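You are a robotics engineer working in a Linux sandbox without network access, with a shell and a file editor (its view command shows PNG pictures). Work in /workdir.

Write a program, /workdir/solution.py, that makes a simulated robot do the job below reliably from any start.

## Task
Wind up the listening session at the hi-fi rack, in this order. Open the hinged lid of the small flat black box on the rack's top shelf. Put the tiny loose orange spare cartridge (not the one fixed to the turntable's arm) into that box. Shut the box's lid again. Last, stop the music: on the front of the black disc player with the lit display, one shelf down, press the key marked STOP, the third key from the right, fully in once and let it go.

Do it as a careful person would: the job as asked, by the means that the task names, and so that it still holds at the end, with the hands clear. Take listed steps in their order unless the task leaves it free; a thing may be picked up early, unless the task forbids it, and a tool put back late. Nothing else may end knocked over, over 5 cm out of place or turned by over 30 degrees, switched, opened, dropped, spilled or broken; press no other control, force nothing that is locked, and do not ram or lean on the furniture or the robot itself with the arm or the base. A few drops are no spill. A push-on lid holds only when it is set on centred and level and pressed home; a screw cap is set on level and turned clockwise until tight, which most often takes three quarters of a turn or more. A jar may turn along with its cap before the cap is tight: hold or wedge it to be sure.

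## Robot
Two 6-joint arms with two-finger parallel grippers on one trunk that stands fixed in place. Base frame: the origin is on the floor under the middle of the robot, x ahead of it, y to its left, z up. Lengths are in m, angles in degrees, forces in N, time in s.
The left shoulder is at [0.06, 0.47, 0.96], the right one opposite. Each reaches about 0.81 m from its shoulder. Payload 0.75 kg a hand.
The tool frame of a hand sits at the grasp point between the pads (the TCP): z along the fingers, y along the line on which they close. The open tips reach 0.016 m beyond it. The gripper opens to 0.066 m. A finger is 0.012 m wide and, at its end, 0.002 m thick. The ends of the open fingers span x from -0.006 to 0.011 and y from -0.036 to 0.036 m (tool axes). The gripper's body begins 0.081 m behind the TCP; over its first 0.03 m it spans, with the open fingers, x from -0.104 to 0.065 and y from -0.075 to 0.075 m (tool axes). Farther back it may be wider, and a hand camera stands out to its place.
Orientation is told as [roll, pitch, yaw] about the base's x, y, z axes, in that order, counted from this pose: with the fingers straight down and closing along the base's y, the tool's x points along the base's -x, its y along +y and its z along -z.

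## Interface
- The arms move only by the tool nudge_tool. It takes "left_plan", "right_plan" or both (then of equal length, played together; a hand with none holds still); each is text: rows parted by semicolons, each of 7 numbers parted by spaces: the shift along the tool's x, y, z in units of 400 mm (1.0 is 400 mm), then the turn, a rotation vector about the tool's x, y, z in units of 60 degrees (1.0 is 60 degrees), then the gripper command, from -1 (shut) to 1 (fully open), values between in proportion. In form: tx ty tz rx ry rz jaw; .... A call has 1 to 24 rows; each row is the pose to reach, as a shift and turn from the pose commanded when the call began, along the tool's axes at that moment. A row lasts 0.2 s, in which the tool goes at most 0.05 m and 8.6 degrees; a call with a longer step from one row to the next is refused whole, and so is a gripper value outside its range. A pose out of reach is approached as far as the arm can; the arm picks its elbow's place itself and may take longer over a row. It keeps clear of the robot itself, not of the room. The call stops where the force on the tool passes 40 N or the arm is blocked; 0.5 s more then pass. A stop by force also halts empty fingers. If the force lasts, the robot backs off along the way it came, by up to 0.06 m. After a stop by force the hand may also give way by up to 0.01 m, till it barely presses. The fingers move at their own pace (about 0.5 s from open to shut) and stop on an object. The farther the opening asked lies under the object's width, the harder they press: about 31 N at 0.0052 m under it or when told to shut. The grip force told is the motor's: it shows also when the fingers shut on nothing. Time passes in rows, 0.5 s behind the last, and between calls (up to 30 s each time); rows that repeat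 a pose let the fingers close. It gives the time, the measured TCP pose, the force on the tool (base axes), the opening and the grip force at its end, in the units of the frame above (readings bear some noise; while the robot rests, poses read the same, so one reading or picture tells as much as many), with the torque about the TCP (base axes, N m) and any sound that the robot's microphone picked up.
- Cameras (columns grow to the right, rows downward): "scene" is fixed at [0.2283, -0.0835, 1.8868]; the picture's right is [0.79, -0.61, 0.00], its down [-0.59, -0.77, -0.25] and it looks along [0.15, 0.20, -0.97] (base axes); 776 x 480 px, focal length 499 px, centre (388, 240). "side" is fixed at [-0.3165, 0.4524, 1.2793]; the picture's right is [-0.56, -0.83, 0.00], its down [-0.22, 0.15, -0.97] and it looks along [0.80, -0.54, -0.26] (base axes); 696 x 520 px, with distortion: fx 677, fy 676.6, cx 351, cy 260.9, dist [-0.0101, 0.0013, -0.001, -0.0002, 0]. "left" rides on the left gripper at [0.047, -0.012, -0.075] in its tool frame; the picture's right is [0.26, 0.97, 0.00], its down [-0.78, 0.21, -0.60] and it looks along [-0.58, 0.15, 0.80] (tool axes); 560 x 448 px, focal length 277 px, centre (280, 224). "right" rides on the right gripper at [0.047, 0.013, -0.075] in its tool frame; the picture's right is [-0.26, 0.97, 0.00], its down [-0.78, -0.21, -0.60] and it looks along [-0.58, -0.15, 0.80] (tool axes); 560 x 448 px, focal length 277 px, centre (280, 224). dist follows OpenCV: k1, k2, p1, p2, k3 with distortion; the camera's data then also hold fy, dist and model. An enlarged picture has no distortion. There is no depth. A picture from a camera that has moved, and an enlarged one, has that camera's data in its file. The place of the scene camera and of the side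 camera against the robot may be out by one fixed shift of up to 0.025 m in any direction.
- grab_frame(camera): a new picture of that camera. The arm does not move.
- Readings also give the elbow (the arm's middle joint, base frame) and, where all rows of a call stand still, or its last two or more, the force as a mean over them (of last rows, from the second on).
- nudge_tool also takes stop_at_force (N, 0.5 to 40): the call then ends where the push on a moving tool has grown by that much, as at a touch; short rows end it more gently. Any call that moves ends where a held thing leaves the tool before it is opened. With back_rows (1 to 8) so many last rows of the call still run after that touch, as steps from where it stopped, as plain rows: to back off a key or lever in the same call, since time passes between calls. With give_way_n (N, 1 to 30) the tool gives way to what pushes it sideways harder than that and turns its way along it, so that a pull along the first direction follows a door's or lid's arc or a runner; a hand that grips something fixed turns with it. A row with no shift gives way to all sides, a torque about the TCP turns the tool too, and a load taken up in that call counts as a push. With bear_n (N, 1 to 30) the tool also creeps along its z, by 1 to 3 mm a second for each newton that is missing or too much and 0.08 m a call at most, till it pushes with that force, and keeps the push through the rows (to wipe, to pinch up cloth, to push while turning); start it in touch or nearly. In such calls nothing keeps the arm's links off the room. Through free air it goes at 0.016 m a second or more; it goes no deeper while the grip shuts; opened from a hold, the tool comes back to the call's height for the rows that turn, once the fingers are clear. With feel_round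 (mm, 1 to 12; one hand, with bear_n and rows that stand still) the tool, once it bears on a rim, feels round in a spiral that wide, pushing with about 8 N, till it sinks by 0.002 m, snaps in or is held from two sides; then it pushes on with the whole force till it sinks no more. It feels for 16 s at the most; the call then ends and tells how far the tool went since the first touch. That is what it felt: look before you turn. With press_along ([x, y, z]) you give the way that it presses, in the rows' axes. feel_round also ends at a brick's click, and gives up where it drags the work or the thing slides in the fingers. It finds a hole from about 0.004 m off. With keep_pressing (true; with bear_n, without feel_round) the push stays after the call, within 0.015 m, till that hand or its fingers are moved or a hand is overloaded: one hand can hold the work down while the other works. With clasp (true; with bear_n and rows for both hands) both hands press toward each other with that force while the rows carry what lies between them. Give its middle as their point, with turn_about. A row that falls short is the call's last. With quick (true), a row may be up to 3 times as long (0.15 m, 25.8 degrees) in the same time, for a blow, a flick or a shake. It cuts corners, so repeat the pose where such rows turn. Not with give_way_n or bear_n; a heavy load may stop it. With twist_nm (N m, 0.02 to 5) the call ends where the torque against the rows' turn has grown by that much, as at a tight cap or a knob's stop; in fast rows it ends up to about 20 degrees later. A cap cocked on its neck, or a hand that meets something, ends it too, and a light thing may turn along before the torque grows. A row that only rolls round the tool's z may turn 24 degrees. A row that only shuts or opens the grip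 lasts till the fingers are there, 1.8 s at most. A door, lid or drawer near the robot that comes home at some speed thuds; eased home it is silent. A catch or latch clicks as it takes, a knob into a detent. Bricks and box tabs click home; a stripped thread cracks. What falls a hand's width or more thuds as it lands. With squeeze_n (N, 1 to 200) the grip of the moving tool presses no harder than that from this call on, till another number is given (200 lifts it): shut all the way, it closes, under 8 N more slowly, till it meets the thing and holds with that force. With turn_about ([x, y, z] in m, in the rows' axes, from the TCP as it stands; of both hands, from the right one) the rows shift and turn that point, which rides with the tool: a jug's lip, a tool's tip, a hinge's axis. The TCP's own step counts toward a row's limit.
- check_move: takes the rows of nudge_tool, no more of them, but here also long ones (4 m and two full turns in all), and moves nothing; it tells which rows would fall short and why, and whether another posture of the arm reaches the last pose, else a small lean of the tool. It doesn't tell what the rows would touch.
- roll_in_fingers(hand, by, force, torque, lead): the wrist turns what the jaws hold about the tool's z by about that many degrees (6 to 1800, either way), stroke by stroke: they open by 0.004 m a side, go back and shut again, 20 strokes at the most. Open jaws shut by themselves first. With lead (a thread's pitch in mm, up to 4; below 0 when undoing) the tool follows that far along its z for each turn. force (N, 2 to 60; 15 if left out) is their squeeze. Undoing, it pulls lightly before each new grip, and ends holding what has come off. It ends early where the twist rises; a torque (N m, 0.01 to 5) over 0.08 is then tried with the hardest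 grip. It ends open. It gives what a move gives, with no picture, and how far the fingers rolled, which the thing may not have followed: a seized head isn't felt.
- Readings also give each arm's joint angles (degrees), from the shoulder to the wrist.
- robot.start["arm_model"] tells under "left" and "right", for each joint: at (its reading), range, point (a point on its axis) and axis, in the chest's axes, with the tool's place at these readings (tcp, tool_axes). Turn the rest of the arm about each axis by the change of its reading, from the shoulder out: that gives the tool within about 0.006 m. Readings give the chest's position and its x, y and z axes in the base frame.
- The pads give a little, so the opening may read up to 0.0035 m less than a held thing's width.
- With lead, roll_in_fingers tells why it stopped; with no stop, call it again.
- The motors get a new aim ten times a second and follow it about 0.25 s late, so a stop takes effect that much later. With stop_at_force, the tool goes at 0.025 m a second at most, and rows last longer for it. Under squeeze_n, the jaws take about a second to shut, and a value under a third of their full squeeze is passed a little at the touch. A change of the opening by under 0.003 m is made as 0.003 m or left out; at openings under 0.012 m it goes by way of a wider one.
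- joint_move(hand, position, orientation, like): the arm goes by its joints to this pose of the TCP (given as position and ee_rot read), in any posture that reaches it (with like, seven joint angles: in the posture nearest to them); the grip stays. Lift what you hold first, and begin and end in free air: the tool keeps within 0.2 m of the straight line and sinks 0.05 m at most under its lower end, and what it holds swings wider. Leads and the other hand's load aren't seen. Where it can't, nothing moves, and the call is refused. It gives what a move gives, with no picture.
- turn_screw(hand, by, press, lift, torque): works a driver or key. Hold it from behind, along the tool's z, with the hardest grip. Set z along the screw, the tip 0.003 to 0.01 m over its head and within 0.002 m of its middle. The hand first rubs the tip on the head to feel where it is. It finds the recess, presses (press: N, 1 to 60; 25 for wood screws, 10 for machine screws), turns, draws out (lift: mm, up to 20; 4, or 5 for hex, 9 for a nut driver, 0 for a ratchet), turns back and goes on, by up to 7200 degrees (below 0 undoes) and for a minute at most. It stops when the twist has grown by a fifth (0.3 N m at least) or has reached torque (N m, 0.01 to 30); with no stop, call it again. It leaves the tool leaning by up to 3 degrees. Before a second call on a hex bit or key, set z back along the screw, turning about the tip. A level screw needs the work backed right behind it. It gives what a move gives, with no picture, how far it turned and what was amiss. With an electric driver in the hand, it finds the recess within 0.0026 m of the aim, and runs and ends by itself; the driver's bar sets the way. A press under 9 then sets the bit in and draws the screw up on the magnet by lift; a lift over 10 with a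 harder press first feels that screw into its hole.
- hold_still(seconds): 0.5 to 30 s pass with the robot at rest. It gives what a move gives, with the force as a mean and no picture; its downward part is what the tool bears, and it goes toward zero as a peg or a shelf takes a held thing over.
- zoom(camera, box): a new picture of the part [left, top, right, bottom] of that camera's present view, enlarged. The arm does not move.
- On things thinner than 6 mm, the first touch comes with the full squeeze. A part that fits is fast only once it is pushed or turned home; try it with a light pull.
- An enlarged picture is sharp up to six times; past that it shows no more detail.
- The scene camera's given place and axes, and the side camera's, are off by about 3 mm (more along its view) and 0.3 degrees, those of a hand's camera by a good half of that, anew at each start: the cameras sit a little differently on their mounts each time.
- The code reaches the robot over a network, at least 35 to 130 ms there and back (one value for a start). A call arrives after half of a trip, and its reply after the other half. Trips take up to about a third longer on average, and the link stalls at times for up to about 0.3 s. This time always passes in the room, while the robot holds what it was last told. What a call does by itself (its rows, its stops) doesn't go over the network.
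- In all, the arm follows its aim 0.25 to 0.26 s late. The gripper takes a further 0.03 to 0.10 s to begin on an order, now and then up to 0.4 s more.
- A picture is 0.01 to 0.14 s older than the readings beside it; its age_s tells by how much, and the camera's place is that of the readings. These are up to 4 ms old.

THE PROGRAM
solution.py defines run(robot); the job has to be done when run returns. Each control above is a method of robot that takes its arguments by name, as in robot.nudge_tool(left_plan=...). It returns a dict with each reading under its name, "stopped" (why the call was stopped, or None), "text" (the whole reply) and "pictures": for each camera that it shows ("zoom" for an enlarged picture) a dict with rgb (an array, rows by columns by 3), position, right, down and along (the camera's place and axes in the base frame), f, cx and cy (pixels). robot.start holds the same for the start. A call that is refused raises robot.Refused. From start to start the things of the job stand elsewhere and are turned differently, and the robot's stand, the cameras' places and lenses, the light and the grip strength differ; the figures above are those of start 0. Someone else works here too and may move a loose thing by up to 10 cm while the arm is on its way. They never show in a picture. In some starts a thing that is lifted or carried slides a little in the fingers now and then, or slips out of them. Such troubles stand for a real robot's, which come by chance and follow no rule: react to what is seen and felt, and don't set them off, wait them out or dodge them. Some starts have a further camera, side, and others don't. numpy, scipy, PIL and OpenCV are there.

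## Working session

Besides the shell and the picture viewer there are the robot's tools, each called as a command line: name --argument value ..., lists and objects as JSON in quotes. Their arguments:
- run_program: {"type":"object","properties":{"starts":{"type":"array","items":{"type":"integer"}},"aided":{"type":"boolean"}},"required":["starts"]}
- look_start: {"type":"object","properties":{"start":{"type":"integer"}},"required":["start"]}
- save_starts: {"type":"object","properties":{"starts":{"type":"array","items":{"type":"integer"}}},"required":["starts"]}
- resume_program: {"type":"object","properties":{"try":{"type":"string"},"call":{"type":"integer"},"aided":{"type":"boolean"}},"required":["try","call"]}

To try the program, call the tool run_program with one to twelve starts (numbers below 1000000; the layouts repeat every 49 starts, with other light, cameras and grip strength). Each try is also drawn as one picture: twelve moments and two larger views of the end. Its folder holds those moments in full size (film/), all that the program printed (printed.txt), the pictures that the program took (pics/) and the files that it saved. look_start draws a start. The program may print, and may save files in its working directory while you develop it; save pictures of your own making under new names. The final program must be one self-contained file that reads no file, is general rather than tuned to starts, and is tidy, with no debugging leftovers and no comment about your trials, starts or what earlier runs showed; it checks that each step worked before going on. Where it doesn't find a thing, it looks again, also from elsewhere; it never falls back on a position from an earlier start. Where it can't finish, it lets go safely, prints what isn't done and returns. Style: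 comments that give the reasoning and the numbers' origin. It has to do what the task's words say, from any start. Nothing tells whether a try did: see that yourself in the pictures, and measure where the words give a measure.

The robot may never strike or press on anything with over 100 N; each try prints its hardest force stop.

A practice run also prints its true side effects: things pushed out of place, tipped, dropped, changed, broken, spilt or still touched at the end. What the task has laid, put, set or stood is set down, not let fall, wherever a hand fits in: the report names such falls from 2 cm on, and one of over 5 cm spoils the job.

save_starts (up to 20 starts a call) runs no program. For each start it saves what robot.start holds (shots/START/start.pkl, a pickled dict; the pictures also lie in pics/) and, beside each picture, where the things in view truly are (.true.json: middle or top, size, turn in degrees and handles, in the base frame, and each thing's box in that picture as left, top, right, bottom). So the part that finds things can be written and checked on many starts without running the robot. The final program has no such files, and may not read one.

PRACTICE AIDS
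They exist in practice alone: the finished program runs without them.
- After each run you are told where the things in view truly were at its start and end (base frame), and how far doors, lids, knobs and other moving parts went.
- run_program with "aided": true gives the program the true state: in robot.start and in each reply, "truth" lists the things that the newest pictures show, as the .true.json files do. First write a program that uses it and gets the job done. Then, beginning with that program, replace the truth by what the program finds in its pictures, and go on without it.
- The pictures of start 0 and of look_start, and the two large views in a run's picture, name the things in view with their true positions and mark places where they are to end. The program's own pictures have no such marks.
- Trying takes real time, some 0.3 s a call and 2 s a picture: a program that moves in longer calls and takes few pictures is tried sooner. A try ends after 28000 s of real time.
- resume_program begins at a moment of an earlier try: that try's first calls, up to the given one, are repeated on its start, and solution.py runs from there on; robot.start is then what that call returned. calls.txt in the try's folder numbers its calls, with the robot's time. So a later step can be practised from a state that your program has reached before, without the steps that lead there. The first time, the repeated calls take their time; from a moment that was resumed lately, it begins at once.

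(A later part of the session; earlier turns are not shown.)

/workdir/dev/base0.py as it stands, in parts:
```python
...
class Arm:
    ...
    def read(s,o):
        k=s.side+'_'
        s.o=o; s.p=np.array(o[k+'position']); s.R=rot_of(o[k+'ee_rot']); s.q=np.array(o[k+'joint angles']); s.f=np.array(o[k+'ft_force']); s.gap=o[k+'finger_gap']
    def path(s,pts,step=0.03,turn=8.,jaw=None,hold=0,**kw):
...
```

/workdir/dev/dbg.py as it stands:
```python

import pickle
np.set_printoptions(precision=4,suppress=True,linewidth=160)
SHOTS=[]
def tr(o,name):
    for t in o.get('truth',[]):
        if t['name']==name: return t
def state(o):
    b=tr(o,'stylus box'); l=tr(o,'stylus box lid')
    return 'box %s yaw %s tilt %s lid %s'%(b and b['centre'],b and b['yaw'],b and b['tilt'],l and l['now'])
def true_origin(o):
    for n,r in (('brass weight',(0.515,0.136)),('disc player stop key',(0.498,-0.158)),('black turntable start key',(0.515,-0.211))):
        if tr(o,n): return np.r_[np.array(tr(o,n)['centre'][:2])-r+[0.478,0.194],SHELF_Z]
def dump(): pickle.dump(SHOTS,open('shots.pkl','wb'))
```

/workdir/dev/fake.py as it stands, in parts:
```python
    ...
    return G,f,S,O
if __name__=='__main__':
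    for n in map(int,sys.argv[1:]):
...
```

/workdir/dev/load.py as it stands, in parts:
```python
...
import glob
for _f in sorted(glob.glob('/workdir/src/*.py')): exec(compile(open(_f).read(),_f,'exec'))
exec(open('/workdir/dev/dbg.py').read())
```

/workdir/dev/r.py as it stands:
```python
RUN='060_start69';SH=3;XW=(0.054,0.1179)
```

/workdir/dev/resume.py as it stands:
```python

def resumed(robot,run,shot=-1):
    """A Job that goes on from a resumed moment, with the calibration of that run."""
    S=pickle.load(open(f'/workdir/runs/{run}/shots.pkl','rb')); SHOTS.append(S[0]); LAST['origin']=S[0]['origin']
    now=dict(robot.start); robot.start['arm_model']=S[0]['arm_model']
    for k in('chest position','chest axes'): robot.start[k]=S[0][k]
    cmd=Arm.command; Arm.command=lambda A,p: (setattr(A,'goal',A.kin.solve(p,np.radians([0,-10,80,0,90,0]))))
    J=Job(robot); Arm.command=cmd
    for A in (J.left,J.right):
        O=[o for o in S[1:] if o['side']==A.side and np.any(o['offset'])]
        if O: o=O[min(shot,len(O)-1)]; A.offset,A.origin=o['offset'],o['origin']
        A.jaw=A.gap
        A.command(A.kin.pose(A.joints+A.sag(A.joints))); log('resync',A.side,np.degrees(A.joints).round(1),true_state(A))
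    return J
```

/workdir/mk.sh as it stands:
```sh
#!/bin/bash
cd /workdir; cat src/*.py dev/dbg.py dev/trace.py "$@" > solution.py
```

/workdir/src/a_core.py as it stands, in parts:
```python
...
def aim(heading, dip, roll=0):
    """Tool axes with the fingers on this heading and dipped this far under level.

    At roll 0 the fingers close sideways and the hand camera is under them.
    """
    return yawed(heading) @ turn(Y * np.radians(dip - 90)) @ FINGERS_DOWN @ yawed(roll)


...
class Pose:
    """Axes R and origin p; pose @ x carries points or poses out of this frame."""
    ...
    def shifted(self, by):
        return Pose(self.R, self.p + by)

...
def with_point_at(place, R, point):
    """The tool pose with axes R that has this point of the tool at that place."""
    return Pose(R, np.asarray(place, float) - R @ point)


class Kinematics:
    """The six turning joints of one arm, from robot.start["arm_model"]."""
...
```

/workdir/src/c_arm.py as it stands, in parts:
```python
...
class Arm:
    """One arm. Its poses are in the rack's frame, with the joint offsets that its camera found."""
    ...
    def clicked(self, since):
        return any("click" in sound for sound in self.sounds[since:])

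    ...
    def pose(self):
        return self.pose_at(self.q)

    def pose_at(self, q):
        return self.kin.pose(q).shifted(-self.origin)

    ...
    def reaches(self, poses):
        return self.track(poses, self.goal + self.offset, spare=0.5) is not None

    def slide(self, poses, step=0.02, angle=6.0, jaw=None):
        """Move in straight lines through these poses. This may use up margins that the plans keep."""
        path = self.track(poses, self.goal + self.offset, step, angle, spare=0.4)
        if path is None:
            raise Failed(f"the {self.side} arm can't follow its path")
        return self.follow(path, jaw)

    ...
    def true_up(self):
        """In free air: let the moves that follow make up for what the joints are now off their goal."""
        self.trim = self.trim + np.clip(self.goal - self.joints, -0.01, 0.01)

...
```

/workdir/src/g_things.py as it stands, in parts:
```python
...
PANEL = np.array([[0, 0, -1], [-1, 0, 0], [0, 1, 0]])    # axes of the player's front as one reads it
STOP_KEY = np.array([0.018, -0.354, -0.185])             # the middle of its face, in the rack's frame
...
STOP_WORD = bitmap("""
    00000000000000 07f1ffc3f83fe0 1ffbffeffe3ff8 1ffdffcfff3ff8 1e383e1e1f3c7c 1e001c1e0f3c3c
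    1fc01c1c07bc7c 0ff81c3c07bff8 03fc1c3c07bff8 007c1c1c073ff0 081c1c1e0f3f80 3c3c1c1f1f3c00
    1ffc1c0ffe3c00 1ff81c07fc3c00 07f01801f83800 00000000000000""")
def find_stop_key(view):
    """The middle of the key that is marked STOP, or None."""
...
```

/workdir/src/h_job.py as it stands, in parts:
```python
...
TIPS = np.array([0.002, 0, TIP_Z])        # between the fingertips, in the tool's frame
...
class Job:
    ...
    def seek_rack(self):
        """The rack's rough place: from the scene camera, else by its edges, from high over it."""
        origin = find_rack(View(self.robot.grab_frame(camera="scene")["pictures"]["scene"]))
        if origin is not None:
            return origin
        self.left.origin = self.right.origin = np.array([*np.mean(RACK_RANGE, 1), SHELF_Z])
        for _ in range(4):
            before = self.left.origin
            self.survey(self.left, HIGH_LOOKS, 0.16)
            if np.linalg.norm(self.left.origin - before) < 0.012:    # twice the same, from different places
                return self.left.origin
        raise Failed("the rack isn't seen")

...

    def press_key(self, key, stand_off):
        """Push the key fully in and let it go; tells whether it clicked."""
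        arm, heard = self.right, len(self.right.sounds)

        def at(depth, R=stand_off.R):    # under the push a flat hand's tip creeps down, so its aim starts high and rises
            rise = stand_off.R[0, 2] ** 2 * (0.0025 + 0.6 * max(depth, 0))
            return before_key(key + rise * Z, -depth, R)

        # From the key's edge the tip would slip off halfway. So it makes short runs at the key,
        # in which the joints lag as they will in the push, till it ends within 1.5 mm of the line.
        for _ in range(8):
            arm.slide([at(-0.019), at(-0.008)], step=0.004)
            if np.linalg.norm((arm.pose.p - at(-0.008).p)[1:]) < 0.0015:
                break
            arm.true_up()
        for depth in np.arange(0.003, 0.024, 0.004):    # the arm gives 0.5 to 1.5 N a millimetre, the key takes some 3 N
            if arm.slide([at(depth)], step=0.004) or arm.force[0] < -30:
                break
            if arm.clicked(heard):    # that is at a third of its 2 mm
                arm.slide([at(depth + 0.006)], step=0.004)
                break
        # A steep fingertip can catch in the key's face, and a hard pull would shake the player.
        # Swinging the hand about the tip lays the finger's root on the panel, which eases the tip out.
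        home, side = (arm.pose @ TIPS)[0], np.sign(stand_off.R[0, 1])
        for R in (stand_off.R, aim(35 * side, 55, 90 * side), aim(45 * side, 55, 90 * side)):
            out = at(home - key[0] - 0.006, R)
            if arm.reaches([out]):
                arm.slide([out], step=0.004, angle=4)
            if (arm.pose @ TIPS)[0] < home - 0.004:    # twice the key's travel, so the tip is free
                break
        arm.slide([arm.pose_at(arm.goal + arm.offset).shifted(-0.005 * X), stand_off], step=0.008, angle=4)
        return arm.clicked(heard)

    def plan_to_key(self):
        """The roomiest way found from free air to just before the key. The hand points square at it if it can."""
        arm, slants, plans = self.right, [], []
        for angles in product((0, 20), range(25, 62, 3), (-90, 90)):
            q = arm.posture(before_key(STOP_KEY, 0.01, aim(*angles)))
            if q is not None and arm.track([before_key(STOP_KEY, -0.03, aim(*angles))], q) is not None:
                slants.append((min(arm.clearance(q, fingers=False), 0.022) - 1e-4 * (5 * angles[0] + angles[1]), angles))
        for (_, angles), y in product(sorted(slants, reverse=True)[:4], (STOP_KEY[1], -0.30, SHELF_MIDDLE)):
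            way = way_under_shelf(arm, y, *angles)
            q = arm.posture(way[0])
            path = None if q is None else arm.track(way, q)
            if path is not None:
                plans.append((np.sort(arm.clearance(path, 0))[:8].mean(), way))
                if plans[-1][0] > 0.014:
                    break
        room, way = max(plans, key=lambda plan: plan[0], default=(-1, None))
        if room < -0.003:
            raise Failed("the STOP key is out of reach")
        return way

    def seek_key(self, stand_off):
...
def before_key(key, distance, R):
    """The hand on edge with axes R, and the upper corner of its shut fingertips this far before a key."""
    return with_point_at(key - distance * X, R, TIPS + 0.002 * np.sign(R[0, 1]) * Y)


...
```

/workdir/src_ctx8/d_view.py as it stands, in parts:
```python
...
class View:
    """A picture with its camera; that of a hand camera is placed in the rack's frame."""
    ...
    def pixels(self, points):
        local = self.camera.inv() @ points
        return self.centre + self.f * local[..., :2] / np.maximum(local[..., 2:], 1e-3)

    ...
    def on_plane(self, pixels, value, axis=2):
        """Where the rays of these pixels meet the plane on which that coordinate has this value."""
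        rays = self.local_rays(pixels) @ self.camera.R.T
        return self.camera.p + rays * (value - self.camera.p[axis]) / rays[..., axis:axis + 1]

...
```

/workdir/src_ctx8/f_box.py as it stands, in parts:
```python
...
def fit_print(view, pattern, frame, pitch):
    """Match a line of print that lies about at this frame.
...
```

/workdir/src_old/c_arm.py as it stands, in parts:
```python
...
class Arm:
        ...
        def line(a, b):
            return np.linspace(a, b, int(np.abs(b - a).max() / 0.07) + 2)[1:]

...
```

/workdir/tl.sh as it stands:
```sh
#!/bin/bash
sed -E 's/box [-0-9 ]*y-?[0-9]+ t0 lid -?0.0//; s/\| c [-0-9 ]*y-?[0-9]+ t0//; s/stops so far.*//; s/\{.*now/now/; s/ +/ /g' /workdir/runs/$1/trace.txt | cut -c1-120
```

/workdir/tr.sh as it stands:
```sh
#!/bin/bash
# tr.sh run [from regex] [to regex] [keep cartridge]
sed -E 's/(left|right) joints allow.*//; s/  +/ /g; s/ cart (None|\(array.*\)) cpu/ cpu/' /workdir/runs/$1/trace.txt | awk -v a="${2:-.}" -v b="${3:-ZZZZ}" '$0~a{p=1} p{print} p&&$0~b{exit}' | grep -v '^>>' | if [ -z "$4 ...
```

```bash
cd /workdir; ./sm.sh 070; ./tr.sh 070_start65 '<< shut_lid' | cut -c1-170; ls runs/070_start65/pics | tail -4
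```

```text
== 070_start59 [ 2.  -9.  -0.5] Done.
seek_box h(2,51,0) h(44,80,-22) h(-1,74,-55) h(53,68,-78) h(52,60,-90) crack 126/3.3 get_under+ raise(54,67,90) pick+ carry lower(54,67,26) press(56,65,0) h(56,65,-90) h(-1,75,-42) h(45,74,-4) h(2,56,-4) press_key+
== 070_start60 [ 5.5  5.5 -4. ] Done.
seek_box h(-5,56,-6) h(49,89,-30) h(5,78,-76) h(55,69,-87) crack 118/3.4 get_under+ raise(51,67,90) pick+ carry lower(51,67,27) press(52,65,0) h(52,65,-90) h(5,74,-40) h(-9,57,-5) press_key+
== 070_start61 [ 1.   7.5 -4. ] Done.
seek_box h(24,64,4) h(47,92,-13) h(1,92,-35) h(52,91,-59) h(56,66,-100) h(57,66,-85) crack 116/2.6 get_under+ raise(53,67,90) pick+ carry lower(53,67,27) press(55,65,0) h(55,65,-90) h(5,73,-43) h(48,75,-5) h(27,57,4) press_key+
== 070_start62 [ 5.   4.  -2.5] Done.
seek_box h(2,51,0) h(46,88,-22) h(1,84,-54) h(48,74,-93) crack 117/3.4 get_under+ raise(51,67,90) pick+ carry lower(51,67,26) press(54,64,0) h(54,64,-90) h(-1,76,-47) h(43,76,-14) h(0,49,-1) press_key+
== 070_start63 [-1.5  4.5 -0.5] Done.
seek_box h(13,65,-7) h(48,93,-27) h(5,79,-74) h(55,72,-91) crack 117/3.4 get_under+ raise(54,67,90) pick+ carry lower(54,67,27) press(55,65,0) h(55,65,-90) h(3,73,-38) h(8,66,-6) press_key+
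== 070_start64 [-0.5  1.5 -1. ] Done.
seek_box h(15,60,5) h(44,87,-15) h(-3,81,-51) h(46,70,-104) h(53,62,-86) crack 119/3.3 get_under+ raise(52,67,90) pick- seek_cartridge pick+ carry lower(52,68,27) press(52,67,0) h(52,67,-90) h(1,72,-39) h(47,71,6) h(14,58,7) press_key+
== 070_start65 [ 5.5 -3.5  0.5] Done.
seek_box h(2,51,0) h(49,86,-27) h(1,72,-76) h(55,65,-92) crack 121/4.4 get_under+ raise(56,67,90) pick+ carry lower(55,68,24) press(58,66,0) h(58,66,-89) h(0,78,-38) h(50,77,1) h(1,52,2) press_key+
== 070_start66 [-9. -5. -3.] Done.
seek_box h(33,62,-6) h(-1,86,-30) h(51,80,-61) h(55,62,-93) crack 122/2.6 get_under+ raise(58,67,90) pick+ carry lower(58,67,26) press(58,67,0) h(58,67,-90) h(0,76,-45) h(47,75,-10) h(37,60,-10) press_key+
== 070_start71 [-5.   2.5 -5. ] Done.
seek_box h(40,69,-172) h(5,74,-127) h(52,70,-87) crack 121/3.4 get_under+ raise(48,67,90) pick+ carry lower(48,67,30) press(50,64,0) h(50,64,-90) h(6,78,-130) h(51,87,-152) h(39,75,-166) press_key+
== 070_start72 [ 7.   0.5 -2.5] Done.
seek_box h(-6,58,-174) h(47,76,-136) h(3,75,-89) h(56,60,-90) crack 121/3.4 get_under+ raise(55,67,90) pick+ carry lower(55,67,27) press(56,65,0) h(56,65,-89) h(2,79,-128) h(48,88,-149) h(-9,67,-163) h(-6,62,-169) press_key+
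<< shut_lid box [ 0. 51. 0.] 2 lid 0 cpu 4.5
press_sto:1345 l n17 t278 tip -273 232 295 h-6 d78 g57 f 7 0 6 | box 1 52 13 y2 t0 lid -0.0 
press_sto:1347 r n15 t286 tip -72 -354 100 h0 d60 g0 f -11 -14 -3 | box 1 52 13 y2 t0 lid -0.0 
thread:1363 r n5 t288 tip -74 -354 85 h0 d60 g0 f 2 1 6 | box 1 52 13 y2 t0 lid -0.0 
thread:1363 r n6 t289 tip -74 -354 61 h0 d60 g0 f 0 -2 3 | box 1 52 13 y2 t0 lid -0.0 
thread:1363 r n6 t291 tip -75 -353 36 h0 d61 g0 f 0 0 5 | box 1 52 13 y2 t0 lid -0.0 
thread:1363 r n6 t293 tip -74 -353 13 h0 d60 g0 f 2 3 6 | box 1 52 13 y2 t0 lid -0.0 
thread:1363 r n5 t294 tip -75 -352 -10 h0 d60 g0 f 2 3 7 | box 1 52 13 y2 t0 lid -0.0 
thread:1363 r n5 t296 tip -75 -353 -35 h0 d60 g0 f 2 3 6 | box 1 52 13 y2 t0 lid -0.0 
thread:1363 r n7 t298 tip -75 -352 -58 h0 d60 g0 f 2 3 5 | box 1 52 13 y2 t0 lid -0.0 
thread:1363 r n7 t300 tip -76 -353 -83 h0 d60 g0 f 0 0 5 | box 1 52 13 y2 t0 lid -0.0 
thread:1363 r n5 t302 tip -59 -353 -90 h0 d51 g0 f 2 2 5 | box 1 52 13 y2 t0 lid -0.0 
thread:1363 r n4 t303 tip -45 -354 -95 h0 d41 g0 f 2 3 3 | box 1 52 13 y2 t0 lid -0.0 
thread:1363 r n4 t305 tip -33 -354 -99 h0 d33 g0 f 1 0 4 | box 1 52 13 y2 t0 lid -0.0 
thread:1363 r n5 t306 tip -26 -353 -108 h0 d27 g0 f -6 -8 8 | box 1 52 13 y2 t0 lid -0.0 
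thread:1363 r n5 t308 tip -26 -354 -132 h0 d28 g0 f -7 -9 9 | box 1 52 13 y2 t0 lid -0.0 
thread:1363 r n4 t309 tip -22 -354 -153 h0 d28 g0 f -10 -9 8 | box 1 52 13 y2 t0 lid -0.0 
thread:1363 r n4 t311 tip -12 -353 -167 h0 d28 g0 f -9 -9 9 | box 1 52 13 y2 t0 lid -0.0 
thread:1363 r n5 t312 tip -11 -353 -189 h0 d28 g0 f -8 -9 10 | box 1 52 13 y2 t0 lid -0.0 
thread:1363 r n3 t313 tip -2 -354 -187 h0 d24 g0 f -8 -10 11 | box 1 52 13 y2 t0 lid -0.0 
thread:1372 r n2 t314 tip 0 -353 -187 h0 d24 g0 f -9 -11 10 | box 1 52 13 y2 t0 lid -0.0 
seek_key:1444 r n5 t316 tip -1 -332 -197 h0 d24 g0 f -9 -12 11 | box 1 52 13 y2 t0 lid -0.0 
<< seek_key [ 0.018 -0.3468 -0.1829] box [ 0. 51. 0.] 2 lid 0 cpu 0.1
press_key:1400 r n10 t319 tip 8 -348 -189 h0 d25 g0 f -9 -8 6 | box 1 52 13 y2 t0 lid -0.0 
press_key:1400 r n7 t321 tip 9 -346 -181 h0 d24 g0 f -9 -9 6 | box 1 52 13 y2 t0 lid -0.0 
press_key:1400 r n7 t323 tip 9 -346 -182 h0 d25 g0 f -10 -10 8 | box 1 52 13 y2 t0 lid -0.0 
press_key:1405 r n4 t324 tip 22 -346 -178 h0 d24 g0 f -10 -10 9 | box 1 52 13 y2 t0 lid -0.0 
press_key:1405 r n3 t325 tip 24 -347 -177 h0 d25 g0 f -9 -8 4 | box 1 52 13 y2 t0 lid -0.0 heard: click
press_key:1408 r n3 t327 tip 25 -340 -176 h0 d25 g0 f -18 -11 5 | box 1 52 13 y2 t0 lid -0.0 
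press_key:1416 r n5 t328 tip 20 -346 -179 h0 d24 g0 f 5 4 0 | box 1 52 13 y2 t0 lid -0.0 
press_key:1419 r n5 t330 tip -2 -357 -192 h0 d25 g0 f 10 12 -15 | box 1 52 13 y2 t0 lid -0.0 
<< press_key True box [ 0. 51. 0.] 2 lid 0 cpu 0.1
back_out:1386 r n74 t347 tip -71 -357 96 h0 d61 g0 f 0 0 -9 | box 1 52 13 y2 t0 lid -0.0 
back_out:1387 r n15 t351 tip -274 -725 292 h-22 d80 g0 f 9 0 10 | box 1 52 13 y2 t0 lid -0.0 
<< press_stop box [ 0. 51. 0.] 2 lid 0 cpu 5.1
167_left.json
167_left.png
191_right.json
191_right.png
```

```bash
cd /workdir; cat runs/0[4-7]*/trace.txt | grep heard | sed -E 's/^([a-z_]*):.*(heard: [a-z ,]*).*/\1 \2/; s/ stops so far.*//' | sort | uniq -c | sort -rn | head -20; grep CAL runs/070_start65/trace.txt; python3 - <<'EOF'
import sys; sys.path.insert(0,'/workdir')
exec(open('/workdir/solution.py').read().split('import pickle')[0]); import pickle,glob
np.set_printoptions(precision=1,suppress=True)
S=pickle.load(open('/workdir/runs/070_start65/shots.pkl','rb')); o=S[-1]
for t in o['truth']:
    if 'key' in t['name']: print(t['name'],(np.array(t['centre'])-S[0]['origin'])*1000,t['box'] if 'box' in t else t.keys())
EOF
```

```text
    310 run heard: click
     59 press_key heard: click
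     53 press_lid heard: click
      1 run heard: click hardest press of base, trunk or arm so far
CAL left 7 [-0.45 -0.12 -0.12  1.89 -1.9   1.4 ] [ 5.5 -3.5  0.5] 1.687134036925456
CAL right 6 [ 0.83 -0.07 -0.07 -4.25 -0.33  1.82] [  0.5 -11.5   4. ] 0.26661248827507045
disc player stop key [  20. -352. -185.] dict_keys(['name', 'centre', 'handles', 'moves', 'axis', 'now', 'shut_open'])
disc player pause key [  20. -314. -185.] dict_keys(['name', 'centre', 'handles', 'moves', 'axis', 'now', 'shut_open'])
disc player back key [  20. -392. -185.] dict_keys(['name', 'centre', 'handles', 'moves', 'axis', 'now', 'shut_open'])
disc player play key [  20. -274. -185.] dict_keys(['name', 'centre', 'handles', 'moves', 'axis', 'now', 'shut_open'])
disc player next key [  20. -428. -185.] dict_keys(['name', 'centre', 'handles', 'moves', 'axis', 'now', 'shut_open'])
disc player open key [  20. -224. -185.] dict_keys(['name', 'centre', 'handles', 'moves', 'axis', 'now', 'shut_open'])
converter power key [  25. -426. -382.] dict_keys(['name', 'centre', 'handles', 'moves', 'axis', 'now', 'shut_open'])
black turntable speed key [  37. -365.   94.] dict_keys(['name', 'centre', 'handles', 'moves', 'axis', 'now', 'shut_open'])
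black turntable start key [  37. -405.   94.] dict_keys(['name', 'centre', 'handles', 'moves', 'axis', 'now', 'shut_open'])
```

View /workdir/runs/070_start65/pics/191_right.png

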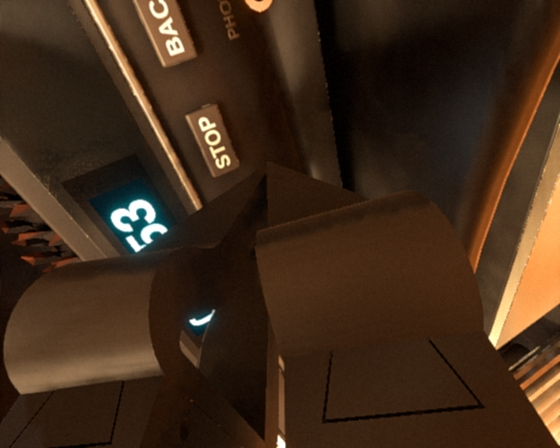

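```bash
cd /workdir; cat > dev/e40.py <<'EOF'
import sys,pickle,glob,re
exec(''.join(open(f).read() for f in sorted(glob.glob('/workdir/src/*.py'))))
np.set_printoptions(precision=1,suppress=True)
class FA: pass
def view_of(S,o):
    A=Arm.__new__(Arm); A.side=o['side']; A.kin=Kinematics(S[0],A.side); A.offset=o['offset']; A.origin=o['origin']; A.joints=o['joints']; A.gap=o['gap']
    A.read=A.kin.pose(A.joints); return View(o['pictures'][A.side],A)
def scaled(view,x):
    pattern, frame, pitch = 1 + np.pad(STOP_WORD, ((6, 6), (4, 4))), Pose(PANEL, [x,*STOP_KEY[1:]]), 0.0004
    return pattern,frame,pitch
if __name__=='__main__':
  for d in sorted(glob.glob('/workdir/runs/0[4-7]*/shots.pkl')):
    S=pickle.load(open(d,'rb')); O=[o for o in S[1:] if o['who'].startswith('seek_key')]
    T=[l for l in open(d.replace('shots.pkl','trace.txt')) if l.startswith('press_key') and 'click' in l]
    if not O or not T or len(S)<20: continue
    v=view_of(S,O[-1]); k=find_stop_key(v)
    if k is None: continue
    pattern=1 + np.pad(STOP_WORD, ((6, 6), (4, 4))); res=[]
    for x in np.arange(.004,.034,.002):
        p=v.on_plane(v.pixels(k),x,0); sc,f,strain=fit_print(v,pattern,Pose(PANEL,p),.0004); res.append((strain,x,sc,f.p))
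    b=min(res,key=lambda r:r[0]); m=re.search(r'tip (\S+) (\S+) (\S+) h\S+ d(\d+)',T[0]); key=re.search(r'KEY (\S+)',T[0])
    print(d.split('/')[3],k*1000,'->',b[3]*1000,'strain %.3f sc %.2f'%(b[0],b[2]),'tip',m.groups(),key and key.group(1),'dist %.0f'%(1000*np.linalg.norm(k-v.camera.p)))
EOF
python3 dev/e40.py
```

```text
049_start16 [  18.  -347.7 -183.5] -> [  20.  -347.2 -183.7] strain 0.011 sc 0.91 tip ('19', '-342', '-186', '25') 2.0 dist 114
049_start22 [  18.  -350.8 -184.5] -> [  22.  -349.8 -185. ] strain 0.006 sc 0.88 tip ('20', '-347', '-186', '25') 2.0 dist 111
049_start4 [  18.  -353.  -184.7] -> [  16.  -353.4 -184.4] strain 0.013 sc 0.91 tip ('15', '-347', '-191', '26') 2.0 dist 109
049_start5 [  18.  -353.5 -180.4] -> [  20.  -352.9 -181.8] strain 0.004 sc 0.94 tip ('20', '-354', '-181', '58') 2.0 dist 99
049_start8 [  18.  -349.5 -183.7] -> [  22.  -348.5 -184.2] strain 0.002 sc 0.90 tip ('22', '-347', '-184', '25') 2.0 dist 111
050_start11 [  18.  -353.  -181.9] -> [  18. -353. -182.] strain 0.006 sc 0.88 tip ('18', '-348', '-188', '26') 2.0 dist 109
050_start12 [  18.  -355.5 -183.4] -> [  22.  -354.7 -183.8] strain 0.008 sc 0.88 tip ('21', '-353', '-185', '25') 2.0 dist 110
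050_start17 [  18.  -347.3 -184.3] -> [  20.  -346.7 -184.6] strain 0.012 sc 0.91 tip ('17', '-342', '-188', '25') 2.0 dist 107
050_start19 [  18.  -352.4 -183.6] -> [  20.  -351.9 -184. ] strain 0.010 sc 0.89 tip ('22', '-351', '-186', '28') 2.0 dist 111
050_start20 [  18.  -354.5 -182.3] -> [  18.  -354.5 -182.3] strain 0.014 sc 0.90 tip ('21', '-354', '-182', '46') 2.0 dist 103
050_start23 [  18.  -348.6 -184.3] -> [  18.  -348.6 -184.3] strain 0.006 sc 0.91 tip ('19', '-345', '-189', '25') 2.0 dist 113
056_start14 [  18.  -349.  -184.7] -> [  18.  -349.  -184.7] strain 0.011 sc 0.90 tip ('17', '-344', '-189', '26') 2.0 dist 111
056_start15 [  18.  -358.5 -183.1] -> [  20.  -358.2 -183.3] strain 0.002 sc 0.92 tip ('19', '-356', '-185', '25') 2.0 dist 110
056_start25 [  18.  -348.4 -183.6] -> [  22.  -347.4 -184.1] strain 0.008 sc 0.90 tip ('22', '-346', '-186', '25') 2.0 dist 111
056_start26 [  18.  -350.  -185.2] -> [  18.  -350.  -185.2] strain 0.006 sc 0.90 tip ('18', '-346', '-187', '31') 2.0 dist 111
056_start28 [  18.  -351.3 -187.3] -> [  20.  -350.8 -187.6] strain 0.011 sc 0.89 tip ('20', '-351', '-192', '26') 2.0 dist 109
056_start29 [  18.  -352.8 -185.8] -> [  20.  -352.3 -186. ] strain 0.007 sc 0.88 tip ('19', '-348', '-189', '25') 2.0 dist 110
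056_start7 [  18.  -355.1 -181. ] -> [  16.  -355.7 -179.9] strain 0.018 sc 0.94 tip ('20', '-357', '-183', '50') 2.0 dist 100
057_start27 [  18.  -360.8 -181.9] -> [  20.  -360.5 -182.1] strain 0.011 sc 0.88 tip ('20', '-356', '-184', '25') 2.0 dist 109
057_start50 [  18.  -353.9 -183.4] -> [  20.  -353.5 -183.6] strain 0.007 sc 0.88 tip ('17', '-351', '-189', '26') 2.0 dist 109
057_start51 [  18.  -356.9 -187.7] -> [  20.  -356.4 -188.8] strain 0.010 sc 0.94 tip ('20', '-361', '-191', '50') 2.0 dist 104
057_start54 [  18.  -352.1 -182.8] -> [  18.  -352.1 -182.8] strain 0.012 sc 0.95 tip ('18', '-352', '-184', '55') 2.0 dist 101
057_start55 [  18.  -352.5 -183.8] -> [  20.  -352.1 -184.1] strain 0.008 sc 0.91 tip ('21', '-354', '-194', '25') 0.7 dist 111
057_start57 [  18.  -349.8 -186.3] -> [  20.  -349.2 -186.6] strain 0.004 sc 0.87 tip ('19', '-347', '-192', '26') 2.0 dist 110
057_start67 [  18.  -360.8 -182.7] -> [  16.  -361.2 -181.2] strain 0.006 sc 0.94 tip ('19', '-362', '-184', '58') 2.0 dist 96
057_start69 [  18.  -351.6 -181.8] -> [  20.  -351.1 -182.8] strain 0.010 sc 0.91 tip ('20', '-353', '-183', '46') 2.0 dist 103
060_start49 [  18.  -355.3 -184.9] -> [  20.  -354.9 -185.1] strain 0.027 sc 0.91 tip ('20', '-352', '-189', '26') 2.0 dist 112
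060_start52 [  18.  -354.5 -181.9] -> [  22.  -353.6 -182.2] strain 0.011 sc 0.91 tip ('21', '-351', '-184', '25') 2.0 dist 112
060_start53 [  18.  -352.2 -184.9] -> [  20.  -351.7 -185.2] strain 0.004 sc 0.89 tip ('19', '-349', '-193', '26') 0.9 dist 113
060_start55 [  18.  -351.9 -183.1] -> [  20.  -351.5 -183.4] strain 0.041 sc 0.89 tip ('19', '-346', '-183', '25') 2.0 dist 111
060_start56 [  18.  -356.8 -183.7] -> [  16.  -357.3 -182.7] strain 0.016 sc 0.96 tip ('18', '-358', '-187', '50') 2.0 dist 101
060_start58 [  18.  -356.  -184.4] -> [  20.  -355.6 -184.8] strain 0.013 sc 0.92 tip ('19', '-352', '-187', '31') 2.0 dist 109
060_start68 [  18.  -352.2 -183.5] -> [  20.  -351.8 -183.8] strain 0.012 sc 0.88 tip ('23', '-350', '-187', '28') 2.0 dist 111
060_start69 [  18.  -355.5 -181.2] -> [  20. -355. -182.] strain 0.018 sc 0.88 tip ('19', '-354', '-181', '46') 2.0 dist 104
060_start70 [  18.  -353.6 -182.1] -> [  18.  -353.6 -182.1] strain 0.013 sc 0.95 tip ('21', '-353', '-183', '58') 2.0 dist 98
060_start73 [  18.  -355.5 -185.1] -> [  20.  -355.1 -185.4] strain 0.001 sc 0.93 tip ('23', '-355', '-187', '25') 2.0 dist 110
070_start59 [  18.  -356.9 -184.1] -> [  20.  -356.5 -184.4] strain 0.011 sc 0.91 tip ('19', '-354', '-182', '25') 1.2 dist 108
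070_start60 [  18.  -353.  -182.2] -> [  24.  -351.6 -182.9] strain 0.007 sc 0.91 tip ('25', '-354', '-178', '25') 0.9 dist 112
070_start61 [  18.  -357.4 -184.5] -> [  20.  -357.  -184.7] strain 0.008 sc 0.87 tip ('20', '-357', '-183', '25') 2.0 dist 109
070_start62 [  18.  -351.1 -184.2] -> [  20.  -350.6 -184.5] strain 0.007 sc 0.92 tip ('18', '-351', '-184', '25') 0.8 dist 109
070_start63 [  18.  -349.6 -185.3] -> [  20.  -349.  -185.6] strain 0.008 sc 0.90 tip ('18', '-346', '-182', '25') 1.5 dist 114
070_start64 [  18.  -354.2 -185. ] -> [  18.  -354.1 -185. ] strain 0.008 sc 0.90 tip ('15', '-350', '-182', '25') 2.0 dist 111
070_start65 [  18.  -346.8 -182.9] -> [  20.  -346.2 -183.1] strain 0.007 sc 0.92 tip ('24', '-347', '-177', '25') None dist 113
070_start66 [  18.  -351.1 -184.2] -> [  18.  -351.1 -184.2] strain 0.004 sc 0.90 tip ('17', '-349', '-185', '25') 0.9 dist 111
070_start71 [  18.  -351.2 -182.5] -> [  24.  -349.7 -183.2] strain 0.007 sc 0.90 tip ('24', '-350', '-177', '25') 2.0 dist 110
070_start72 [  18.  -347.3 -183.6] -> [  20.  -346.8 -183.8] strain 0.009 sc 0.91 tip ('18', '-345', '-184', '25') 2.0 dist 110
```

```bash
cd /workdir; python3 - <<'EOF'
p='src/h_job.py'; s=open(p).read()
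a=s.index("        def at(depth, R=stand_off.R):"); b=s.index("        # A steep fingertip can catch")
s=s[:a]+'''        def at(depth, rise=0.0, R=stand_off.R):
            return before_key(key + (0.001 + rise) * Z, -depth, R)

        # From the key's edge, 6 mm off its middle, the tip would slip off halfway. So it makes short level runs
        # at the key, in which the joints lag as they will in the push, till it ends in line with the middle.
        for _ in range(8):
            arm.slide([at(-0.019), at(-0.008)], step=0.004)
            if np.linalg.norm((arm.pose.p - at(-0.008).p)[1:]) < 0.0015:
                break
            arm.true_up()
        for depth in np.arange(0.002, 0.024, 0.004):    # the arm gives 0.5 to 1.5 N a millimetre, the key takes some 3 N
            if arm.slide([at(depth)], step=0.004) or arm.force[0] < -30:
                break
            if arm.clicked(heard):    # that is halfway in. Under the harder push a flat hand would creep down.
                arm.slide([at(depth + 0.006, 0.004 * stand_off.R[0, 2] ** 2)], step=0.004)
                break
'''+s[b:]
s=s.replace("out = at(home - key[0] - 0.006, R)","out = at(home - key[0] - 0.006, R=R)")
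open(p,'w').write(s)
EOF
cat > dev/p71.py <<'EOF'
def run(robot):
    J=resumed(robot,RUN); A=J.right; way=J.plan_to_key(); sl=A.slide; S=[]
    def s2(*a,**k):
        n=len(A.sounds); r=sl(*a,**k); p=(A.pose@TIPS-key)*1000
        S.append('%d,%d,%.1f%s%s'%(*np.round(p[:2]),p[2],'/K%.1f f%d'%(1000*tr(A.reply,'disc player stop key')['now'],A.force[0]) if p[0]>-4 and tr(A.reply,'disc player stop key') else '','*' if A.clicked(n) else '')); return r
    for i in range(4):
        A.trim=np.zeros(6); key=J.seek_key(way[-1]); A.slide=s2; S.clear()
        J.press_key(key,way[-1]); A.slide=sl; print(*S)
EOF
echo "RUN='070_start65'" > dev/r.py; ./mk.sh dev/resume.py dev/r.py dev/p71.py; for r in 65 71 64; do grep grab_frame runs/070_start$r/calls.txt | tail -1; done
```

```text
160 316.1 s grab_frame
150 301.8 s grab_frame
169 334.3 s grab_frame
```

resume_program --try "070_start65" --call 160 --aided true

```text
start 65: the program ran to its end; ended at 386 s after 46 calls; force stops 0; side effects: none; picture: runs/071_start65/film.png
truly, at the start (base frame, m): stylus box lid middle [0.529, 0.295, 0.916], turned to -0.0 degrees (shut 0.0, open 105.0); spare cartridge middle [0.501, 0.048, 0.893], turned 1.0 degrees; stylus box middle [0.53, 0.295, 0.899], turned -90.0 degrees; disc player stop key middle [0.548, -0.108, 0.701], slid to -0.0 (shut 0.0, open 0.002); brass weight middle [0.565, 0.186, 0.986], turned -90.0 degrees; fir cone middle [0.601, -0.728, 0.967], turned -96.0 degrees; black turntable start key middle [0.565, -0.161, 0.98], slid to -0.0 (shut 0.0, open 0.002)
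truly, at the end (base frame, m): stylus box lid middle [0.528, 0.296, 0.916], turned to -0.0 degrees (shut 0.0, open 105.0); spare cartridge middle [0.514, 0.296, 0.899], turned 71.0 degrees; stylus box middle [0.529, 0.296, 0.899], turned -88.0 degrees; disc player stop key middle [0.548, -0.108, 0.701], slid to -0.0 (shut 0.0, open 0.002); disc player back key middle [0.548, -0.148, 0.701], slid to -0.0 (shut 0.0, open 0.002); disc player pause key middle [0.548, -0.07, 0.701], slid to -0.0 (shut 0.0, open 0.002); disc player next key middle [0.548, -0.184, 0.701], slid to -0.0 (shut 0.0, open 0.002); disc player play key middle [0.548, -0.03, 0.701], slid to -0.0 (shut 0.0, open 0.002); fir cone middle [0.6, -0.09, 0.789], turned -88.0 degrees; disc player open key middle [0.548, 0.02, 0.701], slid to -0.0 (shut 0.0, open 0.002); red ornament middle [0.55, -0.249, 0.649], turned -90.0 degrees; converter power key middle [0.553, -0.182, 0.504], slid to -0.0 (shut 0.0, open 0.002); disc player middle [0.725, 0.0, 0.698], turned -90.0 degrees; disc tray middle [0.641, 0.125, 0.726], slid to 0.0 (shut 0.0, open 0.15); black turntable speed key middle [0.565, -0.121, 0.98], slid to -0.0 (shut 0.0, open 0.002); black turntable start key middle [0.565, -0.161, 0.98], slid to -0.0 (shut 0.0, open 0.002)
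truly, parts that move: stylus box lid turns from 0 (shut) to 105 (open) degrees: -0 at the start, -0 to 90 on the way, -0 at the end; disc player stop key slides from 0 (shut) to 2 (open) mm: -0 at the start, -0 to 2 on the way, -0 at the end; black turntable start key slides from 0 (shut) to 2 (open) mm: -0 at the start, -0 to -0 on the way, -0 at the end; turntable lid turns from 0 (shut) to 75 (open) degrees: -0 at the start, -0 to -0 on the way, -0 at the end; black turntable platter turns from 0 (shut) to 360 (open) degrees: -0 at the start, -0 to -0 on the way, 0 at the end; black turntable speed key slides from 0 (shut) to 2 (open) mm: -0 at the start, -0 to -0 on the way, -0 at the end; disc player open key slides from 0 (shut) to 2 (open) mm: -0 at the start, -0 to -0 on the way, -0 at the end; disc tray slides from 0 (shut) to 150 (open) mm: 0 at the start, 0 to 0 on the way, 0 at the end
-10,0,-3.8 -9,0,-2.1 2,1,3.2/K-0.0 f-10 4,1,1.3/K1.1 f-13* 5,5,1.8/K2.0 f-15 -2,-1,-2.2/K-0.0 f8 -20,-10,-8.4
-10,0,-4.4 -8,0,1.4 -8,1,1.0 -9,0,-0.8 1,-1,-0.8/K-0.0 f-10 3,0,-1.6/K0.6 f-12 5,2,-2.7/K2.0 f-14* 5,7,-3.1/K2.0 f-20 -3,-4,-8.4/K-0.0 f10 -21,-11,-12.0
-10,-1,-5.3 -7,2,2.5 -9,0,-0.2 1,0,1.2/K-0.0 f-10 3,0,-0.1/K0.6 f-12 5,2,-2.4/K2.0 f-16* 6,6,-1.9/K2.0 f-19 -2,-4,-6.8/K-0.0 f10 -20,-10,-10.2
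-10,-1,-5.0 -9,0,1.2 -8,2,2.2 -8,0,-1.0 1,-1,-1.6/K-0.0 f-10 4,0,-1.8/K0.8 f-13 5,2,-4.7/K2.0 f-16* 5,5,-5.1/K2.0 f-17 -4,-4,-9.8/K-0.0 f11 -20,-11,-12.9
```

```bash
cd /workdir; echo "RUN='070_start64'" > dev/r.py; ./mk.sh dev/resume.py dev/r.py dev/p71.py
```

```text
(no output)
```

resume_program --try "070_start64" --call 169 --aided true

```text
start 64: the program ran to its end; ended at 390 s after 35 calls; force stops 0; side effects: none; picture: runs/072_start64/film.png
truly, at the start (base frame, m): stylus box lid middle [0.492, 0.304, 0.916], turned to -0.0 degrees (shut 0.0, open 105.0); spare cartridge middle [0.451, 0.069, 0.893], turned 94.0 degrees; stylus box middle [0.493, 0.304, 0.899], turned -85.0 degrees; disc player stop key middle [0.498, -0.108, 0.701], slid to -0.0 (shut 0.0, open 0.002); brass weight middle [0.515, 0.186, 0.986], turned -90.0 degrees; fir cone middle [0.551, -0.728, 0.967], turned -96.0 degrees; black turntable start key middle [0.515, -0.161, 0.98], slid to -0.0 (shut 0.0, open 0.002); black turntable speed key middle [0.515, -0.121, 0.98], slid to -0.0 (shut 0.0, open 0.002)
truly, at the end (base frame, m): stylus box lid middle [0.491, 0.302, 0.916], turned to -0.0 degrees (shut 0.0, open 105.0); spare cartridge middle [0.477, 0.309, 0.899], turned 166.0 degrees; stylus box middle [0.492, 0.302, 0.899], turned -83.0 degrees; disc player stop key middle [0.498, -0.108, 0.701], slid to -0.0 (shut 0.0, open 0.002); disc player pause key middle [0.498, -0.07, 0.701], slid to -0.0 (shut 0.0, open 0.002); disc player back key middle [0.498, -0.148, 0.701], slid to -0.0 (shut 0.0, open 0.002); disc player play key middle [0.498, -0.03, 0.701], slid to -0.0 (shut 0.0, open 0.002); fir cone middle [0.55, -0.09, 0.789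], turned -88.0 degrees; disc player open key middle [0.498, 0.02, 0.701], slid to -0.0 (shut 0.0, open 0.002); fir cone middle [0.54, 0.085, 0.791], turned -86.0 degrees; disc player middle [0.675, 0.0, 0.698], turned -90.0 degrees; disc tray middle [0.591, 0.125, 0.726], slid to 0.0 (shut 0.0, open 0.15); fir cone middle [0.52, 0.086, 0.524], turned -87.0 degrees; black turntable speed key middle [0.515, -0.121, 0.98], slid to -0.0 (shut 0.0, open 0.002); black turntable start key middle [0.515, -0.161, 0.98], slid to -0.0 (shut 0.0, open 0.002); disc player power key middle [0.498, 0.185, 0.675], slid to -0.0 (shut 0.0, open 0.002)
truly, parts that move: stylus box lid turns from 0 (shut) to 105 (open) degrees: -0 at the start, -0 to 90 on the way, -0 at the end; disc player stop key slides from 0 (shut) to 2 (open) mm: -0 at the start, -0 to 2 on the way, -0 at the end; black turntable start key slides from 0 (shut) to 2 (open) mm: -0 at the start, -0 to -0 on the way, -0 at the end; black turntable speed key slides from 0 (shut) to 2 (open) mm: -0 at the start, -0 to -0 on the way, -0 at the end; turntable lid turns from 0 (shut) to 75 (open) degrees: -0 at the start, -0 to -0 on the way, -0 at the end; black turntable platter turns from 0 (shut) to 360 (open) degrees: -0 at the start, -0 to -0 on the way, 0 at the end; disc tray slides from 0 (shut) to 150 (open) mm: 0 at the start, 0 to 0 on the way, 0 at the end; disc player open key slides from 0 (shut) to 2 (open) mm: -0 at the start, -0 to -0 on the way, -0 at the end
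-11,-1,-5.7 -8,1,1.2 -8,0,0.3 -4,4,0.0/K1.6 f-13* -3,8,0.5/K2.0 f-18 -9,-2,-2.4 -19,-3,-4.7
-10,0,-4.6 -10,0,-1.3 -3,4,0.4/K1.8 f-13* -3,9,1.1/K2.0 f-18 -9,-3,-1.6 -19,-3,-4.5
-10,-1,-5.2 -9,0,-0.5 -3,4,1.1/K1.7 f-13* -3,8,1.3/K2.0 f-18 -9,-1,-1.1 -18,-2,-5.0
-10,0,-4.6 -9,0,0.1 -3,5,0.2/K2.0 f-14* -3,8,-0.1/K2.0 f-19 -9,-2,-2.3 -18,-2,-4.7
```

```bash
cd /workdir; python3 - <<'EOF'
p='src/h_job.py'; s=open(p).read()
a=s.index("    def press_key(self"); b=s.index("    def plan_to_key")
s=s[:a]+'''    def press_key(self, key, stand_off):
        """Push the key fully in and let it go; tells whether it clicked."""
        arm, heard = self.right, len(self.right.sounds)
        for _ in range(4):
            self.line_up(key, stand_off.R)
            strayed = self.push_key(key, stand_off.R)
            self.free_tip(key, stand_off.R)
            if not strayed:
                break
        arm.slide([arm.pose_at(arm.goal + arm.offset).shifted(-0.005 * X), stand_off], step=0.008, angle=4)
        return arm.clicked(heard)

    def line_up(self, key, R):
        """Make short runs at the key, in which the joints lag as they will in the push, till one ends in line."""
        arm, end = self.right, before_key(key, 0.008, R)
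        for _ in range(8):
            arm.slide([before_key(key, 0.019, R), end], step=0.004)
            if np.linalg.norm((arm.pose.p - end.p)[1:]) < 0.0015:
                return
            arm.true_up()

    def push_key(self, key, R):
        """Push in short level steps; tells whether that was broken off as the tip strayed from the line.

        From the key's edge, 6 mm off its middle, the tip would slip off before the key is fully in.
        """
        arm, heard = self.right, len(self.right.sounds)
        for depth in np.arange(-0.005, 0.024, 0.003):    # the arm gives 0.5 to 1.5 N a millimetre, the key takes 3 N
            pose = before_key(key, -depth, R)
            if arm.slide([pose], step=0.004) or arm.force[0] < -30:
                break
            if arm.clicked(heard):    # that is halfway in; under the harder push a flat hand would creep down
                arm.slide([pose.shifted([0.006, 0, 0.004 * R[0, 2] ** 2])], step=0.004)
                break
            if abs((arm.pose.p - pose.p)[2]) > 0.003:
                return True
        return False

    def free_tip(self, key, R):
        """A steep fingertip can catch in the key's face, and a hard pull would shake the player.

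        Swinging the hand about the tip lays the finger's root on the panel, which eases the tip out.
        """
        arm, home, side = self.right, (self.right.pose @ TIPS)[0], np.sign(R[0, 1])
        for R in (R, aim(35 * side, 55, 90 * side), aim(45 * side, 55, 90 * side)):
            out = before_key(key, key[0] - home + 0.006, R)
            if arm.reaches([out]):
                arm.slide([out], step=0.004, angle=4)
            if (arm.pose @ TIPS)[0] < home - 0.004:    # twice the key's travel
                return

'''+s[b:]
s=s.replace('''    """The hand on edge with axes R, and the upper corner of its shut fingertips this far before a key."""
    return with_point_at(key - distance * X, R, TIPS + 0.002 * np.sign(R[0, 1]) * Y)''','''    """The hand on edge with axes R, and the upper of its shut fingertips, which leads, this far before a key."""
    return with_point_at(key - distance * X, R, TIPS + 0.0015 * np.sign(R[0, 1]) * Y)''')
open(p,'w').write(s)
EOF
grep -n "def before_key" -A3 src/h_job.py; echo "RUN='070_start65'" > dev/r.py; sed -i 's/range(4)/range(6)/' dev/p71.py; ./mk.sh dev/resume.py dev/r.py dev/p71.py
```

```text
643:def before_key(key, distance, R):
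644-    """The hand on edge with axes R, and the upper of its shut fingertips, which leads, this far before a key."""
645-    return with_point_at(key - distance * X, R, TIPS + 0.0015 * np.sign(R[0, 1]) * Y)
646-
```

```bash
cd /workdir; sed -i 's/TIPS + 0.0015 \* np.sign/TIPS + 0.001 * np.sign/' src/h_job.py; ./mk.sh dev/resume.py dev/r.py dev/p71.py
```

```text
(no output)
```

resume_program --try "070_start65" --call 160 --aided true

```text
start 65: the program ran to its end; ended at 430 s after 82 calls; force stops 0; side effects: none; picture: runs/073_start65/film.png
truly, at the start (base frame, m): stylus box lid middle [0.529, 0.295, 0.916], turned to -0.0 degrees (shut 0.0, open 105.0); spare cartridge middle [0.501, 0.048, 0.893], turned 1.0 degrees; stylus box middle [0.53, 0.295, 0.899], turned -90.0 degrees; disc player stop key middle [0.548, -0.108, 0.701], slid to -0.0 (shut 0.0, open 0.002); brass weight middle [0.565, 0.186, 0.986], turned -90.0 degrees; fir cone middle [0.601, -0.728, 0.967], turned -96.0 degrees; black turntable start key middle [0.565, -0.161, 0.98], slid to -0.0 (shut 0.0, open 0.002)
truly, at the end (base frame, m): stylus box lid middle [0.528, 0.296, 0.916], turned to -0.0 degrees (shut 0.0, open 105.0); stylus box middle [0.529, 0.296, 0.899], turned -88.0 degrees; disc player stop key middle [0.548, -0.108, 0.701], slid to -0.0 (shut 0.0, open 0.002); disc player back key middle [0.548, -0.148, 0.701], slid to -0.0 (shut 0.0, open 0.002); disc player pause key middle [0.548, -0.07, 0.701], slid to -0.0 (shut 0.0, open 0.002); disc player next key middle [0.548, -0.184, 0.701], slid to -0.0 (shut 0.0, open 0.002); disc player play key middle [0.548, -0.03, 0.701], slid to -0.0 (shut 0.0, open 0.002); fir cone middle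 [0.6, -0.09, 0.789], turned -88.0 degrees; disc player open key middle [0.548, 0.02, 0.701], slid to -0.0 (shut 0.0, open 0.002); red ornament middle [0.55, -0.249, 0.649], turned -90.0 degrees; converter power key middle [0.553, -0.182, 0.504], slid to -0.0 (shut 0.0, open 0.002); disc player middle [0.725, 0.0, 0.698], turned -90.0 degrees; disc tray middle [0.641, 0.125, 0.726], slid to 0.0 (shut 0.0, open 0.15); black turntable speed key middle [0.565, -0.121, 0.98], slid to -0.0 (shut 0.0, open 0.002); black turntable start key middle [0.565, -0.161, 0.98], slid to -0.0 (shut 0.0, open 0.002); disc player power key middle [0.548, 0.185, 0.675], slid to -0.0 (shut 0.0, open 0.002)
truly, parts that move: stylus box lid turns from 0 (shut) to 105 (open) degrees: -0 at the start, -0 to -0 on the way, -0 at the end; disc player stop key slides from 0 (shut) to 2 (open) mm: -0 at the start, -0 to 2 on the way, -0 at the end; black turntable start key slides from 0 (shut) to 2 (open) mm: -0 at the start, -0 to -0 on the way, -0 at the end; disc player pause key slides from 0 (shut) to 2 (open) mm: -0 at the start, -0 to -0 on the way, -0 at the end; disc player back key slides from 0 (shut) to 2 (open) mm: -0 at the start, -0 to -0 on the way, -0 at the end; disc player play key slides from 0 (shut) to 2 (open) mm: -0 at the start, -0 to -0 on the way, -0 at the end; disc player next key slides from 0 (shut) to 2 (open) mm: -0 at the start, -0 to -0 on the way, -0 at the end; disc player open key slides from 0 (shut) to 2 (open) mm: -0 at the start, -0 to -0 on the way, -0 at the end
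-9,-1,-6.0 -8,2,2.0 -8,0,0.6 -5,-1,1.2 -2,0,1.4/K-0.0 f-9 2,-1,1.4/K-0.0 f-10 3,1,0.8/K0.5 f-12 5,1,0.4/K1.9 f-12* 5,5,0.4/K2.0 f-18 -1,-3,-3.6/K-0.0 f10 -20,-10,-9.1
-10,-1,-5.0 -8,2,1.7 -8,1,1.0 -8,0,-0.8 -5,-1,-0.8 -2,-1,-1.4/K-0.0 f-10 1,0,-1.0/K-0.0 f-10 3,0,-2.5/K-0.0 f-9 5,1,-2.6/K1.7 f-12* 5,5,-1.8/K2.0 f-13 -2,-4,-8.0/K-0.0 f10 -20,-11,-10.9
-10,1,-5.1 -8,0,1.5 -7,0,1.3 -9,0,-1.6 -6,0,-1.6 -2,-1,-1.6/K-0.0 f-11 1,0,-1.5/K-0.0 f-9 3,0,-1.9/K0.2 f-11 4,1,-2.5/K1.2 f-12* 5,5,-2.4/K2.0 f-16 -3,-3,-7.1/K-0.0 f10 -20,-10,-11.0
-9,0,-5.4 -7,0,1.2 -8,1,1.3 -8,0,-1.0 -5,-1,-1.1 -3,0,-1.0/K-0.0 f-10 0,-2,-1.2/K-0.0 f-9 3,0,-1.4/K0.1 f-12 4,0,-1.3/K1.2 f-12* 5,6,0.9/K2.0 f-17 -2,-3,-5.0/K-0.0 f10 -21,-11,-10.9
-9,-1,-5.7 -7,2,2.6 -9,-1,-1.5 -5,0,-0.0 -2,-1,-0.3/K-0.0 f-10 1,-1,-0.4/K-0.0 f-11 3,-1,-1.2/K0.1 f-12 5,1,-0.9/K2.0 f-13* 5,4,-0.9/K2.0 f-16 -2,-3,-5.6/K-0.0 f9 -20,-11,-9.7
-9,0,-4.3 -9,0,-1.2 -5,0,-0.1 -2,0,1.5/K-0.0 f-11 2,0,1.6/K-0.0 f-10 3,1,1.2/K0.1 f-11 5,2,0.7/K1.9 f-14* 5,6,1.2/K2.0 f-18 -1,-1,-2.2/K-0.0 f10 -20,-10,-8.1
```

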